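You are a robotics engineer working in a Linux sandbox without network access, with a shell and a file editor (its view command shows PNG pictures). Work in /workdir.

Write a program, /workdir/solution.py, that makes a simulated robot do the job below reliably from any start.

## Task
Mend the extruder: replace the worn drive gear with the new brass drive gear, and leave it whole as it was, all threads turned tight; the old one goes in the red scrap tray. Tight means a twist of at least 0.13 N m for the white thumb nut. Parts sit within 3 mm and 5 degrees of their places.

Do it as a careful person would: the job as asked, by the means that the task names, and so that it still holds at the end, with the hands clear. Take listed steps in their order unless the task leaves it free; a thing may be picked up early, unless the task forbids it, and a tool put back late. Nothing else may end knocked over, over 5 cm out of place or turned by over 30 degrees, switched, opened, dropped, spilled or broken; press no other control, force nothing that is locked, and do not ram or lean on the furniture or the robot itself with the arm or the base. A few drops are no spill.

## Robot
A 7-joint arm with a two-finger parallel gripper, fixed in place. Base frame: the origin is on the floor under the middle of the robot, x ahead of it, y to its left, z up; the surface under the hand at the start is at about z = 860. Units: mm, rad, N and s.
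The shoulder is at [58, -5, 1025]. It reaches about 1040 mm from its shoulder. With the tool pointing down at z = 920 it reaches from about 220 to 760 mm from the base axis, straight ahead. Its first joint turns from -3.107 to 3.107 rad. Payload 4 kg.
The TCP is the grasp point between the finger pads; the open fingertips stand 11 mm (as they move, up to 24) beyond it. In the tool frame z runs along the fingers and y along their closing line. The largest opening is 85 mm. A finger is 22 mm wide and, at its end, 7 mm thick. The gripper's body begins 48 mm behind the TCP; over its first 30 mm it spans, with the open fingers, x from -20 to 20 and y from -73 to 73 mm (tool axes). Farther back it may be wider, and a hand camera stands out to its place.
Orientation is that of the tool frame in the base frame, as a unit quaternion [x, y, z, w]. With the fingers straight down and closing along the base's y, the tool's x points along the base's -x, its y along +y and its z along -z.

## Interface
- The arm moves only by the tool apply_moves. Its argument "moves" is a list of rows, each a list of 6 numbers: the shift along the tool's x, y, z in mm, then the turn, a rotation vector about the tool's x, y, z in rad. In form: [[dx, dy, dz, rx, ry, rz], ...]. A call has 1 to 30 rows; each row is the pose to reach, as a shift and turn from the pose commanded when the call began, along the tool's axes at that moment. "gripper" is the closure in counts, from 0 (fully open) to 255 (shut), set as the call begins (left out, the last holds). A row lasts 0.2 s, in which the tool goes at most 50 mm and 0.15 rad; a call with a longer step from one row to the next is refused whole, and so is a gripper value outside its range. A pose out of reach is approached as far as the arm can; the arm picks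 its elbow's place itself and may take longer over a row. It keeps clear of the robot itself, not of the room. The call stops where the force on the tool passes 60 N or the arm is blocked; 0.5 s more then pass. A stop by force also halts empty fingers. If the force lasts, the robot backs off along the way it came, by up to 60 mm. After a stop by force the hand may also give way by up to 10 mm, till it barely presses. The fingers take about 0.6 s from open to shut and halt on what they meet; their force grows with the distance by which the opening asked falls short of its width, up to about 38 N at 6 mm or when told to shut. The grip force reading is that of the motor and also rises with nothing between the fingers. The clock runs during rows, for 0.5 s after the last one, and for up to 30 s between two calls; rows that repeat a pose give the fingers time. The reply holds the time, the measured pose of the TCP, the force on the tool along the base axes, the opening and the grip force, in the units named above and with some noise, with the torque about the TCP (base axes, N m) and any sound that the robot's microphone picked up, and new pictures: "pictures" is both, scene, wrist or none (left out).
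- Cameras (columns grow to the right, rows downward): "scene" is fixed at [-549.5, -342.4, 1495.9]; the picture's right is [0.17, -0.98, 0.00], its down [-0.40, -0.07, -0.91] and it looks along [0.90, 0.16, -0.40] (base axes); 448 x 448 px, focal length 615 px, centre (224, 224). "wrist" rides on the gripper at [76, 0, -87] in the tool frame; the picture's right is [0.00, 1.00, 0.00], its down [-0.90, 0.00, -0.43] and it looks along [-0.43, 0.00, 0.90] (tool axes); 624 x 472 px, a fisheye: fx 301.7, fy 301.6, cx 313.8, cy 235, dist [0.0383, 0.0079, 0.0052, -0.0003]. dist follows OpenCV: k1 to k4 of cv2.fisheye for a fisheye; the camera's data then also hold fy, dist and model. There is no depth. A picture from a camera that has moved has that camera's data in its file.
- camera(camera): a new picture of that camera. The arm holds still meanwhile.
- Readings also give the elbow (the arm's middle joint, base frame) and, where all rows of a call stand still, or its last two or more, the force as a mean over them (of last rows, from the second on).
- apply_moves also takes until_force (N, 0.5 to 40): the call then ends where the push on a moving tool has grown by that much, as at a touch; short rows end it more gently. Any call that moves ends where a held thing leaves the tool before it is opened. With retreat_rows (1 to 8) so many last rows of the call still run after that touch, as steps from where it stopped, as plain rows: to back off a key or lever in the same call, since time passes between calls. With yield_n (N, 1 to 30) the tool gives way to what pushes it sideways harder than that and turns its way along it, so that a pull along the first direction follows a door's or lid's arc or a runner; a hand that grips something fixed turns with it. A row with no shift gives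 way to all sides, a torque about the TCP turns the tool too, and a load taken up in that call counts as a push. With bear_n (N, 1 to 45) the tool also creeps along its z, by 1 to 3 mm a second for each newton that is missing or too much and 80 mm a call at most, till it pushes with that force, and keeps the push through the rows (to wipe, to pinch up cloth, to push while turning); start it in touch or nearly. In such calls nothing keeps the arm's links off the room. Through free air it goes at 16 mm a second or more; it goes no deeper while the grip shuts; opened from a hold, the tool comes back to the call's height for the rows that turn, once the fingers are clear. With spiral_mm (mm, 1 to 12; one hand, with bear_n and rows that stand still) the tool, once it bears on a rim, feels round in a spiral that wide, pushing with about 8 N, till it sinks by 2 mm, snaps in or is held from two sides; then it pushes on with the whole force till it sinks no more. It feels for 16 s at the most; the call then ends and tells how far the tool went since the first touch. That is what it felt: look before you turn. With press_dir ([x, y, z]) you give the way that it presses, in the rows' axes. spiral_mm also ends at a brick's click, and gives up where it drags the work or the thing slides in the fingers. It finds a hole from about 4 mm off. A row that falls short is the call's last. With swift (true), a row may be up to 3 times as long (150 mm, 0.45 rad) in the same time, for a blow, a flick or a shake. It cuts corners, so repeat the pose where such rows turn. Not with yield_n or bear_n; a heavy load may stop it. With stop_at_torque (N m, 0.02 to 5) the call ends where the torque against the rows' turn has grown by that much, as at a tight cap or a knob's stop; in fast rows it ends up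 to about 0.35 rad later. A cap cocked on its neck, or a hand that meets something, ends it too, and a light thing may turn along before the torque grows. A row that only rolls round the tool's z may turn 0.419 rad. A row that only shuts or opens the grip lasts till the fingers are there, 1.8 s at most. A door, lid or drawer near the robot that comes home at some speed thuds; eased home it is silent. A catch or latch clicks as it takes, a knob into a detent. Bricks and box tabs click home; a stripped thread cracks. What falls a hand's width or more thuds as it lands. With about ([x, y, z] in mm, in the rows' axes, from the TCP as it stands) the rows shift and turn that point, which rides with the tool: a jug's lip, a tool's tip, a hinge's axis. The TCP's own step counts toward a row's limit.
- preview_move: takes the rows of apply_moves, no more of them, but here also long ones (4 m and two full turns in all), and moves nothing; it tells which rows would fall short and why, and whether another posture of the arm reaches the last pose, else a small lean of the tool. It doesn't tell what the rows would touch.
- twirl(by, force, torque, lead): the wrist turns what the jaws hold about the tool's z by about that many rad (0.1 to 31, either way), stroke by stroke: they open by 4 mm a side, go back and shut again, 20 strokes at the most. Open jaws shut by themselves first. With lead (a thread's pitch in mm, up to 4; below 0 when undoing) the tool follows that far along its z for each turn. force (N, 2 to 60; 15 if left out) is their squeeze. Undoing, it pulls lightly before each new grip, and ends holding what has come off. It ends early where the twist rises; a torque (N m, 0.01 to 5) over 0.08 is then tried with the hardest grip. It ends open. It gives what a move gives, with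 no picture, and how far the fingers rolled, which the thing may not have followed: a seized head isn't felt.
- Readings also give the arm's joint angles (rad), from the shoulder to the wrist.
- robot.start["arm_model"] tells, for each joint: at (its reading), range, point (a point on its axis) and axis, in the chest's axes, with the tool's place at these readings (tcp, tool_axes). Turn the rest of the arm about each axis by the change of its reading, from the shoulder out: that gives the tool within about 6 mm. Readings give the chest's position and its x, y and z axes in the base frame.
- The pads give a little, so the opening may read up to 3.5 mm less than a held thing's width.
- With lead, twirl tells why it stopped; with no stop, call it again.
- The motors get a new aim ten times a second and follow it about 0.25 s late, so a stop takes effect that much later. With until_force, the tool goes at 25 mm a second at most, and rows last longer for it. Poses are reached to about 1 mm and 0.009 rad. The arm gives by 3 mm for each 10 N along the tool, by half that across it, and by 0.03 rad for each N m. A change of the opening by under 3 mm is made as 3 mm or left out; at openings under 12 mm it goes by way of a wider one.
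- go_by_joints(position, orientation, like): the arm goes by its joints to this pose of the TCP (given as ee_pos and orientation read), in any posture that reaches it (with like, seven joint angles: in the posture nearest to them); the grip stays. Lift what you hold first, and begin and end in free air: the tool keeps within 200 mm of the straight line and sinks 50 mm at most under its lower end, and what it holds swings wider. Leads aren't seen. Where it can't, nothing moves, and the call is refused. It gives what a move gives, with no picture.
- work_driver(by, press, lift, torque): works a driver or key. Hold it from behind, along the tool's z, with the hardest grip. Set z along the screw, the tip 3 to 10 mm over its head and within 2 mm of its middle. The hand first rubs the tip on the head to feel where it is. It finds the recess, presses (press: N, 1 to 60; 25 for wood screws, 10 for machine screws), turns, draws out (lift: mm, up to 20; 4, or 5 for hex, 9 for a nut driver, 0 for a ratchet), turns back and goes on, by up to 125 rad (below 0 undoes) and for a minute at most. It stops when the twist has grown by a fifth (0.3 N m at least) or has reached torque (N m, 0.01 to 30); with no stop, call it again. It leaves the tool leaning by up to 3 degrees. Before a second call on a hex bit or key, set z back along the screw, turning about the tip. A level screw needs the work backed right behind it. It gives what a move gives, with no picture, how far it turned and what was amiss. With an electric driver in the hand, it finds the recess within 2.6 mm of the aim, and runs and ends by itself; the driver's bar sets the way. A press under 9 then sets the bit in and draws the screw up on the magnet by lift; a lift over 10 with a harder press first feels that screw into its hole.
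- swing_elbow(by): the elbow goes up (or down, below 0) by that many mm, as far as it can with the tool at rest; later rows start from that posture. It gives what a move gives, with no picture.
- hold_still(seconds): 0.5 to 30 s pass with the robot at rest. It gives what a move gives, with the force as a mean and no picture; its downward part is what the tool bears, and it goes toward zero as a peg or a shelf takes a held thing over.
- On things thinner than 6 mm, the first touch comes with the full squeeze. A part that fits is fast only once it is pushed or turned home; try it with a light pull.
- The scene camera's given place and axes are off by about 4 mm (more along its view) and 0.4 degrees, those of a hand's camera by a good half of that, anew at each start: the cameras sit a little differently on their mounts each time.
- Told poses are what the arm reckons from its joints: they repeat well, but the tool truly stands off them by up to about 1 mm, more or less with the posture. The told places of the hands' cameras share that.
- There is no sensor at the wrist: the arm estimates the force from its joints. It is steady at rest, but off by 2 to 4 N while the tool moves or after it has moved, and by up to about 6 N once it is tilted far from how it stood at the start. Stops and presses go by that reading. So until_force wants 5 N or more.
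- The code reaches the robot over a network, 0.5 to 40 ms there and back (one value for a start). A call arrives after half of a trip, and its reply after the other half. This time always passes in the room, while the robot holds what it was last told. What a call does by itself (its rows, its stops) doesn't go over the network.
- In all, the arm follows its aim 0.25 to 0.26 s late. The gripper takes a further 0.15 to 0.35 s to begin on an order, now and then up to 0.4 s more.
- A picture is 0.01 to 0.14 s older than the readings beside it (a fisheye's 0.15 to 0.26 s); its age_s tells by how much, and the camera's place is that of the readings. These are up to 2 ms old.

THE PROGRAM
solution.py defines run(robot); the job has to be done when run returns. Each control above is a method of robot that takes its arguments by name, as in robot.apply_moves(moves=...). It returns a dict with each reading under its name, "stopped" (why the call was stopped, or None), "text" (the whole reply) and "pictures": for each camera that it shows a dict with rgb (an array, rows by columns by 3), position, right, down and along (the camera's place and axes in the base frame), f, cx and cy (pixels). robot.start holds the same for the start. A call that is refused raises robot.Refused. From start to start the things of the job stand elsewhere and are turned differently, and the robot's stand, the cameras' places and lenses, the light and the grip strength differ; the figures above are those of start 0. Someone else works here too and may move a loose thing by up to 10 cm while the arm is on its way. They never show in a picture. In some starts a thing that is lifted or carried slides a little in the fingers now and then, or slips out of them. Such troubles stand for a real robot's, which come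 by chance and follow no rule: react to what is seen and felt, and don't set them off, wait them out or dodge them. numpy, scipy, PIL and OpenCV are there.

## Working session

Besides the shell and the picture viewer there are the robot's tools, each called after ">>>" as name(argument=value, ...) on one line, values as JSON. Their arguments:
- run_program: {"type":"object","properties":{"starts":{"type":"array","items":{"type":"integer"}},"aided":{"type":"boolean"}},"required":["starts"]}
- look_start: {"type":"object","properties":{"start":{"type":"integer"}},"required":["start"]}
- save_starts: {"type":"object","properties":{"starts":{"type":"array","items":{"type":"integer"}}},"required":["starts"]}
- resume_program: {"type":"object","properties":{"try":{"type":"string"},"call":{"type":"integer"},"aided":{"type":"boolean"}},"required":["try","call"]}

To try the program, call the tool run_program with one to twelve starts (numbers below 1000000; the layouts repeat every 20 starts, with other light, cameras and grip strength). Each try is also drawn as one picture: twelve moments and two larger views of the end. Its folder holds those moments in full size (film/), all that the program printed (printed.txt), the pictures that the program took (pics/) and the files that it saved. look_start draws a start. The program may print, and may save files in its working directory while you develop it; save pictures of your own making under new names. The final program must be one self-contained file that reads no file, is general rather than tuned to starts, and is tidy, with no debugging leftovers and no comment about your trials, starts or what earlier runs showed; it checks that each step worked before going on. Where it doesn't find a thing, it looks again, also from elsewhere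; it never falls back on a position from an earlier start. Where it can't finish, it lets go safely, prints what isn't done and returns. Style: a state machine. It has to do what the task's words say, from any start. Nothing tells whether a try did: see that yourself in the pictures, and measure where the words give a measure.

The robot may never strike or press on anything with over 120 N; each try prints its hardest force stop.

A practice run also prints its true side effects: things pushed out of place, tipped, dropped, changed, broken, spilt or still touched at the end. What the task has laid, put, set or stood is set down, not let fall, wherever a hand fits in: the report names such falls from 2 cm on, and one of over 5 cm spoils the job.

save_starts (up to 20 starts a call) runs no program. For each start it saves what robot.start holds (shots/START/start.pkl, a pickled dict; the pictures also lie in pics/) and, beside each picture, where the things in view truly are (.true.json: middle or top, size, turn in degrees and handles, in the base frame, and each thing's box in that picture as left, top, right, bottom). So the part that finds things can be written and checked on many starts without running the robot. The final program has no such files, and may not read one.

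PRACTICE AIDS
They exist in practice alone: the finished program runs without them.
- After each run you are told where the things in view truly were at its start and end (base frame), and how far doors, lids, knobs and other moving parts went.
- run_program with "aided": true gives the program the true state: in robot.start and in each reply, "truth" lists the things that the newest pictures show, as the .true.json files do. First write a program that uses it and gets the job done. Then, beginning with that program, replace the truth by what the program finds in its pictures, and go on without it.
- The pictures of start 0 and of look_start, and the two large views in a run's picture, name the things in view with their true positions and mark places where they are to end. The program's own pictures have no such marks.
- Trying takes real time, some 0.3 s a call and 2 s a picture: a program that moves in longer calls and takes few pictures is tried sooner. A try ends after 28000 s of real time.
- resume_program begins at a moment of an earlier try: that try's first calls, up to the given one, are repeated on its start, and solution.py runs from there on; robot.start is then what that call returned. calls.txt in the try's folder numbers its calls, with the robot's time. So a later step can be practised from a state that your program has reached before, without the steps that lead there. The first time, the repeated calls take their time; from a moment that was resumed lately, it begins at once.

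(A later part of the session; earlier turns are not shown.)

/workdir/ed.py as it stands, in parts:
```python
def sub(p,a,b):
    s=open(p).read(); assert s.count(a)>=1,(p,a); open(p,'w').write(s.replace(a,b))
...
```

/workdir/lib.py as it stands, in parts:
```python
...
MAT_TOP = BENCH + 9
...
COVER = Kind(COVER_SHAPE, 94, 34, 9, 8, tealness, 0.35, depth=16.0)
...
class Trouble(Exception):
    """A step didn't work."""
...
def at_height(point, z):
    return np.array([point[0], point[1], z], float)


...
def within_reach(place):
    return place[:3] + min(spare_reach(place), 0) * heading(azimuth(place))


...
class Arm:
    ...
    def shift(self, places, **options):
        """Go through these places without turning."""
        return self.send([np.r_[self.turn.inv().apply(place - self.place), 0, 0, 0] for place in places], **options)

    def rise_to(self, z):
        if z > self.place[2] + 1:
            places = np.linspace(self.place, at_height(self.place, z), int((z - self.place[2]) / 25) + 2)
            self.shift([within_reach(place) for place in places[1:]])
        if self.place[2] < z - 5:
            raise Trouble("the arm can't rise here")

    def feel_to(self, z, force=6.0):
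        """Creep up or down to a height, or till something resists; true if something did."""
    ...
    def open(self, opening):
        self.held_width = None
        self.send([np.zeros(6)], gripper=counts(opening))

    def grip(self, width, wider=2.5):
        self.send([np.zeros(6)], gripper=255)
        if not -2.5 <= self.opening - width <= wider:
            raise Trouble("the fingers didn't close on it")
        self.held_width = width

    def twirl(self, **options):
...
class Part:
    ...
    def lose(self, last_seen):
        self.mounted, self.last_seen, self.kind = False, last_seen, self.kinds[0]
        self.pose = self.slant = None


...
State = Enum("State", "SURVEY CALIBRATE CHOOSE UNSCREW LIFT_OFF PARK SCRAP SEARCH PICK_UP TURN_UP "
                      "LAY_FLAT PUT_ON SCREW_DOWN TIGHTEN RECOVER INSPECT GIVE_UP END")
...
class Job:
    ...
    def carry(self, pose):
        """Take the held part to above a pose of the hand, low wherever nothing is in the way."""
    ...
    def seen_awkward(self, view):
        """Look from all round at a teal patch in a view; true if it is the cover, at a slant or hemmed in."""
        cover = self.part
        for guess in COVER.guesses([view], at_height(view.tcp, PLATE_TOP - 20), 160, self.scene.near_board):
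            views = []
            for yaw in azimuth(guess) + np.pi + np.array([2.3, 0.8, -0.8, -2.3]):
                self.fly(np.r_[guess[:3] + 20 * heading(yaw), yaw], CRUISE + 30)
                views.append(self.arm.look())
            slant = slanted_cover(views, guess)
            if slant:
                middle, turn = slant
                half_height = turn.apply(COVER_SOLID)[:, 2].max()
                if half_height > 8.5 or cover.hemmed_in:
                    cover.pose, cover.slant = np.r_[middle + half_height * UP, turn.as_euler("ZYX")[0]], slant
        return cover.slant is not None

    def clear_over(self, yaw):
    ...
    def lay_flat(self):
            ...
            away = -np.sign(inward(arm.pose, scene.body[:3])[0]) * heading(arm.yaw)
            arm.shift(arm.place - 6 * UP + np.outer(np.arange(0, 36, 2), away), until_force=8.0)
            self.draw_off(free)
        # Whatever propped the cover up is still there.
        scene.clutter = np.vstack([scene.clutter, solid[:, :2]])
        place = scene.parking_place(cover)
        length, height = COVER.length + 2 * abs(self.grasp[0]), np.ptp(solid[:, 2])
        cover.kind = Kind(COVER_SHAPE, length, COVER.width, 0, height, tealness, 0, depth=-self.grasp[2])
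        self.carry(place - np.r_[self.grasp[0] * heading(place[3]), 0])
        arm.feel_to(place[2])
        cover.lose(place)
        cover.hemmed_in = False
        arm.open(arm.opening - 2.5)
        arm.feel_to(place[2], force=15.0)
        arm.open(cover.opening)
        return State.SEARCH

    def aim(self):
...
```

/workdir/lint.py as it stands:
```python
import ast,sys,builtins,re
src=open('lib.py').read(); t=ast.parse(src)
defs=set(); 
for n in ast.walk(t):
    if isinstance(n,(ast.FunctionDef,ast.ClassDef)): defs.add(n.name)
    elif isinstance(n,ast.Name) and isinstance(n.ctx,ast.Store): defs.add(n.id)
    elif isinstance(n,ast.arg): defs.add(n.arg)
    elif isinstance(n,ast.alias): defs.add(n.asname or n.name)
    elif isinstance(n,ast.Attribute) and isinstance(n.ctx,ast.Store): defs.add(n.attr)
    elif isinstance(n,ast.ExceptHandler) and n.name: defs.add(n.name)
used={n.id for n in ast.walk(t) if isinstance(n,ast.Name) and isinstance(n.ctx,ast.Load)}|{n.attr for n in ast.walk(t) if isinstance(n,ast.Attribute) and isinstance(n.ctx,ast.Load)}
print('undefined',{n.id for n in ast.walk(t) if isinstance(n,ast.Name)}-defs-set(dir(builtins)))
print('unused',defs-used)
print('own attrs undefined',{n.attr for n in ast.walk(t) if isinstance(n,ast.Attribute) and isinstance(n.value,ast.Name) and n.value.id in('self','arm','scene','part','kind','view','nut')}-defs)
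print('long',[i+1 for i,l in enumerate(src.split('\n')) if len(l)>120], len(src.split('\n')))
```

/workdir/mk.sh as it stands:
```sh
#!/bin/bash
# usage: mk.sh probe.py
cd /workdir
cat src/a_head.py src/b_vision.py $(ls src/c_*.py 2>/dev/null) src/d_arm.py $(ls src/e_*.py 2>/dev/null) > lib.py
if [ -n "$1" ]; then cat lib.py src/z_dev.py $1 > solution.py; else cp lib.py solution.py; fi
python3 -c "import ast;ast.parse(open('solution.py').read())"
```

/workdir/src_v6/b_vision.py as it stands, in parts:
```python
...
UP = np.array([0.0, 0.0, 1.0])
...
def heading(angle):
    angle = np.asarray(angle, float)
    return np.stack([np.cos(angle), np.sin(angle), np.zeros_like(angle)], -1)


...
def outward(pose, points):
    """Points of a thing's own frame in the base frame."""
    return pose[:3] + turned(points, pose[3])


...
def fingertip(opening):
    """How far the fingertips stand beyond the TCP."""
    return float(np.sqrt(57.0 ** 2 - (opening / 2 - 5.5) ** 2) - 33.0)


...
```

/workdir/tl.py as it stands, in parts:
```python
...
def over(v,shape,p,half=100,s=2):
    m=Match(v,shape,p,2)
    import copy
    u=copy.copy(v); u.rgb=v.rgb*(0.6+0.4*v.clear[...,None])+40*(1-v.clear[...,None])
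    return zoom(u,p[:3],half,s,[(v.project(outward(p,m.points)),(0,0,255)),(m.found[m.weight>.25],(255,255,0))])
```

```bash
cd /workdir && sed -n '/^STATE LAY_FLAT.*call 176/,/call 189/p' runs/034_start1/log.txt | cut -c1-230 | head -30; echo; sed -n '/^STATE LAY_FLAT.*call 242/,/call 255/p' runs/034_start4/log.txt | cut -c1-230 | head -30; echo;  sed -n '/^STATE LAY_FLAT.*call 197/,/call 210/p' runs/034_start6/log.txt | cut -c1-230 | head -30
```

```text
STATE LAY_FLAT cover t 665.3 call 176 grasp [  17.9    0.4   45.  -179.7] pose [ 571.8 -233.8  902.2   45. ] body [ 464.9 -273.2  923.   215.4]
#177 mv {gripper:195,n:25,end:[-213.13,-82.49,19.27,0.0,0.01,-3.14]} | t 671.4 p [601.2, -203.6, 1032.5] ypr [-134.8   -0.1   -0. ] F [0.1, 0.2, -0.5] Tz -0.14 w 19.7 0.1 q37 -0.696 0.894 
#178 mv {n:3,end:[0.03,0.67,102.26,-0.0,0.0,0.0]} | t 672.5 p [601.3, -204.1, 930.0] ypr [-134.8   -0.1    0.3] F [-0.5, -0.5, 1.1] Tz 0.09 w 19.7 0.1 q37 -0.693 0.82 
#179 mv {until_force:6.0,n:23,end:[0.09,-0.22,39.97,0.0,0.0,0.0]} | t 677.6 p [602.0, -204.4, 893.3] ypr [-134.8    0.     0.3] F [-0.2, -0.9, 5.1] Tz 0.09 w 19.7 0.7 q37 -0.672 0.803 
#180 mv {gripper:255,n:1,end:[0.0,0.0,0.0,0.0,0.0,0.0]} | t 678.8 p [601.9, -203.2, 893.7] ypr [-134.8    0.     0.3] F [-0.8, 0.34, 5.27] Tz -0.03 w 8.1 37.8 q37 -0.672 0.801 
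#181 mv {until_force:8.0,n:30,end:[0.02,0.25,-55.0,0.0,0.0,0.0]} | t 685.3 p [601.5, -204.7, 944.9] ypr [-134.8    0.     0.3] F [0.6, -0.2, -0.6] Tz 0.02 w 8.1 37.3 q37 -0.71 0.826 
#182 mv {n:3,end:[0.02,0.26,-57.26,0.0,0.0,0.0]} | t 687.3 p [601.7, -204.2, 1002.6] ypr [-134.8    0.     0.3] F [-0.1, -0.9, -0.1] Tz -0.27 w 8.1 37.9 q37 -0.714 0.866 
#183 mv {n:1,end:[5.11,-22.73,0.34,0.0,-0.0,-0.0]} | t 688.1 p [588.7, -184.8, 1001.5] ypr [-135.     0.1    0.1] F [-0.8, -1.0, 0.1] Tz -0.08 w 8.1 38.0 q37 -0.721 0.824 
#184 mv {n:2,end:[-0.07,-0.18,67.34,0.0,-0.0,-0.0]} | t 689.0 p [589.6, -184.4, 935.2] ypr [-134.9    0.     0. ] F [-1.3, -0.2, 1.2] Tz 0.07 w 8.1 37.9 q37 -0.717 0.778 
#185 mv {n:3,end:[21.94,-91.96,1.04,0.0,0.0,-0.0]} | t 690.1 p [539.4, -104.2, 934.6] ypr [-134.9   -0.     0.1] F [1.0, -0.4, 0.4] Tz -0.08 w 8.1 37.4 q37 -0.74 0.62 
#186 mv {until_force:6.0,n:24,end:[0.03,-0.08,41.6,0.0,0.0,0.0]} | t 695.5 p [539.5, -104.5, 893.6] ypr [-135.    0.    0.] F [0.4, 0.0, 2.8] Tz -0.02 w 8.1 38.1 q37 -0.705 0.592 
#187 mv {gripper:238,n:1,end:[0.0,0.0,0.0,0.0,0.0,0.0]} | t 696.7 p [539.5, -104.4, 893.6] ypr [-135.    -0.     0.1] F [0.18, 0.12, 3.39] Tz -0.02 w 8.1 9.1 q37 -0.705 0.592 
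#188 mv {until_force:15.0,n:1,end:[0.0,-0.0,0.6,0.0,0.0,0.0]} | t 697.4 p [539.5, -104.4, 893.6] ypr [-135.    -0.     0.1] F [0.3, 0.1, 3.5] Tz -0.02 w 8.1 9.3 q37 -0.705 0.592 
#189 mv {gripper:114,n:1,end:[0.0,0.0,0.0,0.0,0.0,0.0]} | t 698.8 p [539.4, -104.1, 892.0] ypr [-135.    -0.     0.1] F [0.19, 0.03, 2.56] Tz 0.0 w 46.7 0.0 q37 -0.703 0.59 
STATE SEARCH cover t 698.8 call 189 grasp [ 42.9   0.3   8.5 179.8] pose None body [ 464.9 -273.2  923.   215.4]

STATE LAY_FLAT cover t 856.4 call 242 grasp [ -0.1   0.2 -16.2  -0.2] pose [ 625.5 -349.3  900.5  143.4] body [ 643.7 -258.7  923.   216.8]
#243 mv {gripper:118,n:11,end:[-127.8,48.85,29.99,0.0,-0.0,1.4]} | t 863.2 p [606.5, -335.7, 1032.5] ypr [143.   -0.1   0.1] F [0.5, 0.3, -1.9] Tz -0.07 w 46.0 0.0 q37 -0.461 -0.201 
#244 mv {n:3,end:[-0.07,-0.59,81.5,0.0,0.0,-0.01]} | t 864.3 p [606.7, -334.8, 950.8] ypr [143.4  -0.   -0.1] F [2.1, -1.1, 0.9] Tz -0.08 w 46.0 0.1 q37 -0.496 -0.26 
#245 mv {n:1,end:[0.13,0.27,-0.12,-0.0,0.0,-0.0]} | t 865.0 p [606.8, -334.6, 950.7] ypr [143.4  -0.   -0.1] F [2.3, -0.9, -0.2] Tz -0.05 w 46.0 0.2 q37 -0.496 -0.26 
#246 mv {n:1,end:[0.15,0.4,-0.18,-0.0,0.0,-0.0]} | t 865.8 p [606.3, -335.5, 950.9] ypr [143.4  -0.   -0.1] F [2.5, -1.8, -0.6] Tz -0.08 w 46.0 0.1 q37 -0.496 -0.258 
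#247 mv {until_force:6.0,n:30,end:[0.03,0.1,52.74,0.0,0.0,0.0]} | t 871.0 p [606.3, -335.9, 915.8] ypr [143.4  -0.1  -0.2] F [1.2, -1.5, 0.4] Tz -0.06 w 46.0 0.1 q37 -0.483 -0.272 stopped in row 23: the force on the tool changed b
#248 mv {until_force:6.0,n:10,end:[0.02,0.07,17.64,0.0,0.0,0.0]} | t 872.3 p [606.3, -335.9, 915.8] ypr [143.4   0.   -0.3] F [0.1, -1.4, 1.6] Tz -0.01 w 46.0 0.0 q37 -0.482 -0.271 stopped in row 4: the force on the tool changed b
#249 mv {n:1,end:[0.0,-0.01,-2.0,0.0,0.0,0.0]} | t 873.0 p [606.3, -335.8, 916.1] ypr [143.4   0.    0. ] F [0.2, -2.8, -0.7] Tz -0.03 w 45.6 0.1 q37 -0.48 -0.272 
#250 mv {gripper:255,n:1,end:[0.0,0.0,0.0,0.0,0.0,0.0]} | t 874.6 p [601.5, -343.5, 924.8] ypr [143.2   0.4   0.9] F [-3.49, -5.24, 3.37] Tz -0.01 w 0.0 28.6 q37 -0.473 -0.269 
PRINT LAY_FLAT, cover: the fingers didn't close on it
STATE RECOVER cover t 874.6 call 250 grasp [ -0.1   0.2 -16.2  -0.2] pose [ 625.5 -349.3  900.5  143.4] body [ 643.7 -258.7  923.   216.8]
#251 mv {gripper:114,n:1,end:[0.0,0.0,0.0,0.0,0.0,0.0]} | t 876.8 p [601.8, -343.2, 925.3] ypr [143.2   0.4   0.9] F [-0.45, -0.3, -0.9] Tz -0.1 w 47.6 0.2 q37 -0.471 -0.267 
#252 mv {n:4,end:[0.58,1.26,-76.69,0.0,0.0,0.0]} | t 878.1 p [605.7, -336.4, 994.8] ypr [143.6   0.2  -0.1] F [1.7, 0.1, 0.0] Tz -0.05 w 47.6 0.1 q37 -0.468 -0.22 
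PRINT RECOVER, cover: the arm can't rise here
STATE RECOVER cover t 878.1 call 252 grasp [ -0.1   0.2 -16.2  -0.2] pose [ 625.5 -349.3  900.5  143.4] body [ 643.7 -258.7  923.   216.8]
#253 mv {gripper:112,n:1,end:[0.0,0.0,0.0,0.0,0.0,0.0]} | t 878.9 p [605.6, -336.5, 994.5] ypr [143.6   0.1  -0. ] F [1.19, -0.07, -0.13] Tz -0.05 w 47.6 0.0 q37 -0.468 -0.22 
#254 mv {n:1,end:[0.01,-0.0,-7.5,0.0,0.0,0.0]} | t 879.6 p [605.6, -336.4, 1002.4] ypr [143.6   0.2  -0.1] F [0.4, -0.8, -0.6] Tz -0.21 w 47.6 0.0 q37 -0.466 -0.215 
#255 mv {n:1,end:[0.0,0.0,0.0,-0.0,-0.0,0.0]} | t 880.3 p [605.6, -336.4, 1000.8] ypr [143.6  -0.4   0.1] F [0.7, -1.2, 0.3] Tz -0.06 w 47.6 0.1 q37 -0.463 -0.211 
STATE CHOOSE cover t 880.3 call 255 grasp [ -0.1   0.2 -16.2  -0.2] pose None body [ 643.7 -258.7  923.   216.8]

STATE LAY_FLAT cover t 711.0 call 197 grasp [ -0.5  -0.1 -16.    0.1] pose [ 602.8 -183.9  945.5  165.3] body [ 554.5 -152.7  923.   224.1]
#198 mv {gripper:120,n:9,end:[158.82,92.91,-30.3,0.0,0.0,1.04]} | t 714.3 p [577.4, -177.1, 1032.6] ypr [165.3  -0.3  -0.2] F [-0.5, 0.9, 1.2] Tz 0.12 w 44.8 0.1 q37 -0.476 -0.106 
#199 mv {n:2,end:[0.2,0.25,42.6,-0.0,0.0,-0.0]} | t 715.2 p [577.5, -177.9, 988.9] ypr [165.5   0.3   0.2] F [0.7, -0.5, 2.5] Tz 0.19 w 44.8 0.0 q37 -0.464 -0.12 
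#200 mv {n:1,end:[-0.17,-0.38,-0.66,0.0,-0.0,0.0]} | t 715.9 p [577.2, -176.9, 990.3] ypr [165.5   0.5   0.2] F [0.6, -0.5, 2.0] Tz 0.13 w 44.8 0.0 q37 -0.464 -0.122 
#201 mv {until_force:6.0,n:23,end:[-0.35,-0.12,41.08,0.0,0.0,0.0]} | t 721.0 p [577.2, -177.1, 949.3] ypr [165.5  -0.3  -0.2] F [1.0, 0.3, 2.7] Tz -0.05 w 44.8 0.0 q37 -0.45 -0.131 
#202 mv {gripper:255,n:1,end:[0.0,0.0,0.0,0.0,0.0,0.0]} | t 722.6 p [577.2, -177.0, 949.5] ypr [165.5  -0.3  -0.2] F [0.97, 0.39, 2.7] Tz -0.03 w 33.2 32.5 q37 -0.45 -0.131 
#203 mv {until_force:8.0,n:30,end:[-0.25,-0.19,-55.0,0.0,0.0,0.0]} | t 729.1 p [577.2, -176.9, 1004.7] ypr [165.5  -0.1  -0.2] F [-0.4, 1.8, -0.9] Tz -0.09 w 33.2 32.8 q37 -0.45 -0.105 
#204 mv {n:3,end:[-0.14,-0.21,-57.39,0.0,0.0,0.0]} | t 731.0 p [576.6, -176.8, 1061.3] ypr [165.5  -0.3  -0.2] F [0.0, 1.1, -0.2] Tz 0.11 w 33.2 32.0 q37 -0.475 -0.093 
#205 mv {n:17,end:[-71.69,66.23,-0.7,0.0,0.01,2.1]} | t 734.9 p [490.9, -222.7, 1062.8] ypr [45.2 -0.1 -0.7] F [0.4, 0.9, 0.2] Tz 0.12 w 33.2 32.2 q37 -0.01 -1.876 
#206 mv {until_force:6.0,n:30,end:[0.29,1.96,169.79,0.0,0.0,0.0]} | t 740.1 p [491.2, -222.0, 956.1] ypr [44.7 -0.1 -0.6] F [-1.0, 0.9, 1.4] Tz 0.25 w 11.5 0.1 q37 -0.023 -1.894 stopped in row 21: the force on the tool changed by 
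#207 mv {until_force:6.0,n:30,end:[0.16,0.61,63.1,0.0,0.0,0.0]} | t 746.6 p [490.4, -222.1, 892.9] ypr [45.2 -0.1 -0.6] F [-0.4, 0.1, 3.2] Tz 0.08 w 0.0 24.3 q37 -0.01 -1.881 
PRINT LAY_FLAT, cover: it slipped out of the fingers
STATE RECOVER cover t 746.6 call 207 grasp [-26.5   0.3  -4.   -0.2] pose None body [ 554.5 -152.7  923.   224.1]
#208 mv {gripper:114,n:1,end:[0.0,0.0,0.0,0.0,0.0,0.0]} | t 747.9 p [490.5, -222.3, 892.9] ypr [45.2 -0.1 -0.6] F [-0.39, 0.32, 2.72] Tz -0.01 w 47.5 0.1 q37 -0.01 -1.881 
#209 mv {n:5,end:[-0.27,-1.06,-109.09,0.0,0.0,0.0]} | t 749.5 p [490.6, -221.9, 1002.6] ypr [45.2 -0.1 -0.7] F [-0.4, 0.6, 0.4] Tz 0.1 w 47.5 0.0 q37 -0.024 -1.885 
#210 mv {n:1,end:[0.0,0.0,0.0,-0.01,0.0,-0.0]} | t 750.2 p [490.6, -222.0, 1002.0] ypr [45.2  0.   0. ] F [-0.4, 1.1, 1.1] Tz 0.1 w 47.5 0.0 q37 -0.024 -1.881 
STATE CHOOSE cover t 750.2 call 210 grasp [-26.5   0.3  -4.   -0.2] pose None body [ 554.5 -152.7  923.   224.1]
```

```bash
cd /workdir && cp -r src src_v7 && cat ed.py && python3 - <<'EOF'
from ed import *
sub(A,'''        if z > self.place[2] + 1:
            places = np.linspace(self.place, at_height(self.place, z), int((z - self.place[2]) / 25) + 2)
            self.shift([within_reach(place) for place in places[1:]])
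''','''        """A hand that was pressing on something falls short at first, and makes up for it."""
        for slack in (1, 5):
            if z > self.place[2] + slack:
                places = np.linspace(self.place, at_height(self.place, z), int((z - self.place[2]) / 25) + 2)
                self.shift([within_reach(place) for place in places[1:]])
''')
sub(A,'''            raise Trouble("the fingers didn't close on it")
        self.held_width = width
''','''            raise Trouble("the fingers didn't close on it")
        self.held_width = self.opening
''')
sub(J,'''true if it is the cover, at a slant or hemmed in."""''','''true if it is the cover, propped up or hemmed in."""''')
sub(J,'''                if half_height > 8.5 or cover.hemmed_in:
                    cover.pose, cover.slant = np.r_[middle + half_height * UP, turn.as_euler("ZYX")[0]], slant
        return cover.slant is not None
''','''                if half_height > 8.5 or middle[2] > MAT_TOP + 8 or cover.hemmed_in:
                    cover.pose, cover.slant = np.r_[middle + half_height * UP, turn.as_euler("ZYX")[0]], slant
                    return True
        return False
''')
sub(J,'''        self.carry(place - np.r_[self.grasp[0] * heading(place[3]), 0])
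        arm.feel_to(place[2])
        cover.lose(place)
        cover.hemmed_in = False
        arm.open(arm.opening - 2.5)
        arm.feel_to(place[2], force=15.0)
        arm.open(cover.opening)
        return State.SEARCH
''','''        on_edge = arm.opening < COVER.width / 2
        self.carry(np.r_[outward(place, [-self.grasp[0], -20 * on_edge, 0]), place[3]])
        arm.feel_to(place[2])
        cover.lose(place)
        cover.hemmed_in = False
        arm.open(arm.opening - 2.5)
        arm.feel_to(place[2], force=15.0)
        arm.open(arm.opening + 13)
        if on_edge:
            # Taken by its faces, it now stands on a long edge, and a fingertip tips it over.
            arm.rise_to(MAT_TOP + 26 + fingertip(arm.opening))
            arm.shift(outward(arm.pose, [(0, y, 0) for y in range(2, 27, 2)]), until_force=8.0)
        return State.SEARCH
''')
EOF
grep -n "def outward" -A6 src/b_vision.py; grep -n "def turned" -A6 src/b_vision.py; grep -n "def fingertip" -A4 src/*.py; grep -n "held_width" src/*.py dev.py src/z_dev.py
```

```text
def sub(p,a,b):
    s=open(p).read(); assert s.count(a)>=1,(p,a); open(p,'w').write(s.replace(a,b))
def between(p,a,b,new):
    s=open(p).read(); i=s.index(a); j=s.index(b,i); open(p,'w').write(s[:i]+new+s[j:])
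H,V,C,A,S,J=['src/'+x for x in('a_head.py','b_vision.py','c_find.py','d_arm.py','e_1scene.py','e_2job.py')]
26:def outward(pose, points):
27-    """Points of a thing's own frame in the base frame."""
28-    return pose[:3] + turned(points, pose[3])
29-
30-
31-def inward(pose, points):
32-    """Points of the base frame in a thing's own frame."""
16:def turned(points, yaw):
17-    c, s = np.cos(yaw), np.sin(yaw)
18-    return np.asarray(points, float) @ np.array([[c, s, 0], [-s, c, 0], [0, 0, 1]])
19-
20-
21-def tilted(points, tilt):
22-    """Points turned about y, so that what was above the origin leans toward x."""
src/b_vision.py:315:def fingertip(opening):
src/b_vision.py-316-    """How far the fingertips stand beyond the TCP."""
src/b_vision.py-317-    return float(np.sqrt(57.0 ** 2 - (opening / 2 - 5.5) ** 2) - 33.0)
src/b_vision.py-318-
src/b_vision.py-319-
src/d_arm.py:58:        self.held_width = None
src/d_arm.py:69:        if self.held_width and self.opening < self.held_width - 6:
src/d_arm.py:70:            self.held_width = None
src/d_arm.py:142:        self.held_width = None
src/d_arm.py:149:        self.held_width = self.opening
src/d_arm.py:152:        self.held_width = None
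src/e_2job.py:93:        return view.without(outward(self.held_pose(), self.part.kind.hull)) if self.arm.held_width else view
src/e_2job.py:107:        ahead = 70 if self.arm.held_width and self.part is scene.cover else 20
src/e_2job.py:109:            self.fly(scene.on_body(ahead, z, aside), z, None if self.arm.held_width else 46)
src/e_2job.py:521:        if not arm.held_width:
src/e_2job.py:558:        if self.arm.held_width:
src/e_2job.py:582:        if arm.held_width:
src/e_2job.py:586:                if arm.held_width:
dev.py:30:    return dict(state=state.name,mount=s.arm.mount,gains=s.arm.gains,held=s.arm.held_width,grasp=s.grasp,part=sc.parts.index(s.part) if s.part else None,
dev.py:33:    s.arm.mount=np.array(d['mount']); s.arm.gains=np.array(d.get('gains',np.ones(3))); s.arm.held_width=d['held']; s.grasp=d['grasp']; s.calibrated=True
```

```bash
cd /workdir && python3 - <<'EOF'
from ed import *
sub(A,'''                self.shift([within_reach(place) for place in places[1:]])
        if self.place[2] < z - 5:''','''                if self.shift([within_reach(place) for place in places[1:]]):
                    break
        if self.place[2] < z - 5:''')
EOF
./mk.sh "dev.py p15.py" && python3 lint.py
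```

```text
undefined set()
unused {'turn_up', 'unscrew', '_', 'lift_off', 'screw_down', 'tighten', 'choose', 'pick_up', 'lay_flat', 'search', 'calibrate', 'inspect', 'recover', 'scrap', 'put_on', 'survey', 'give_up'}
own attrs undefined set()
long [] 1531
```

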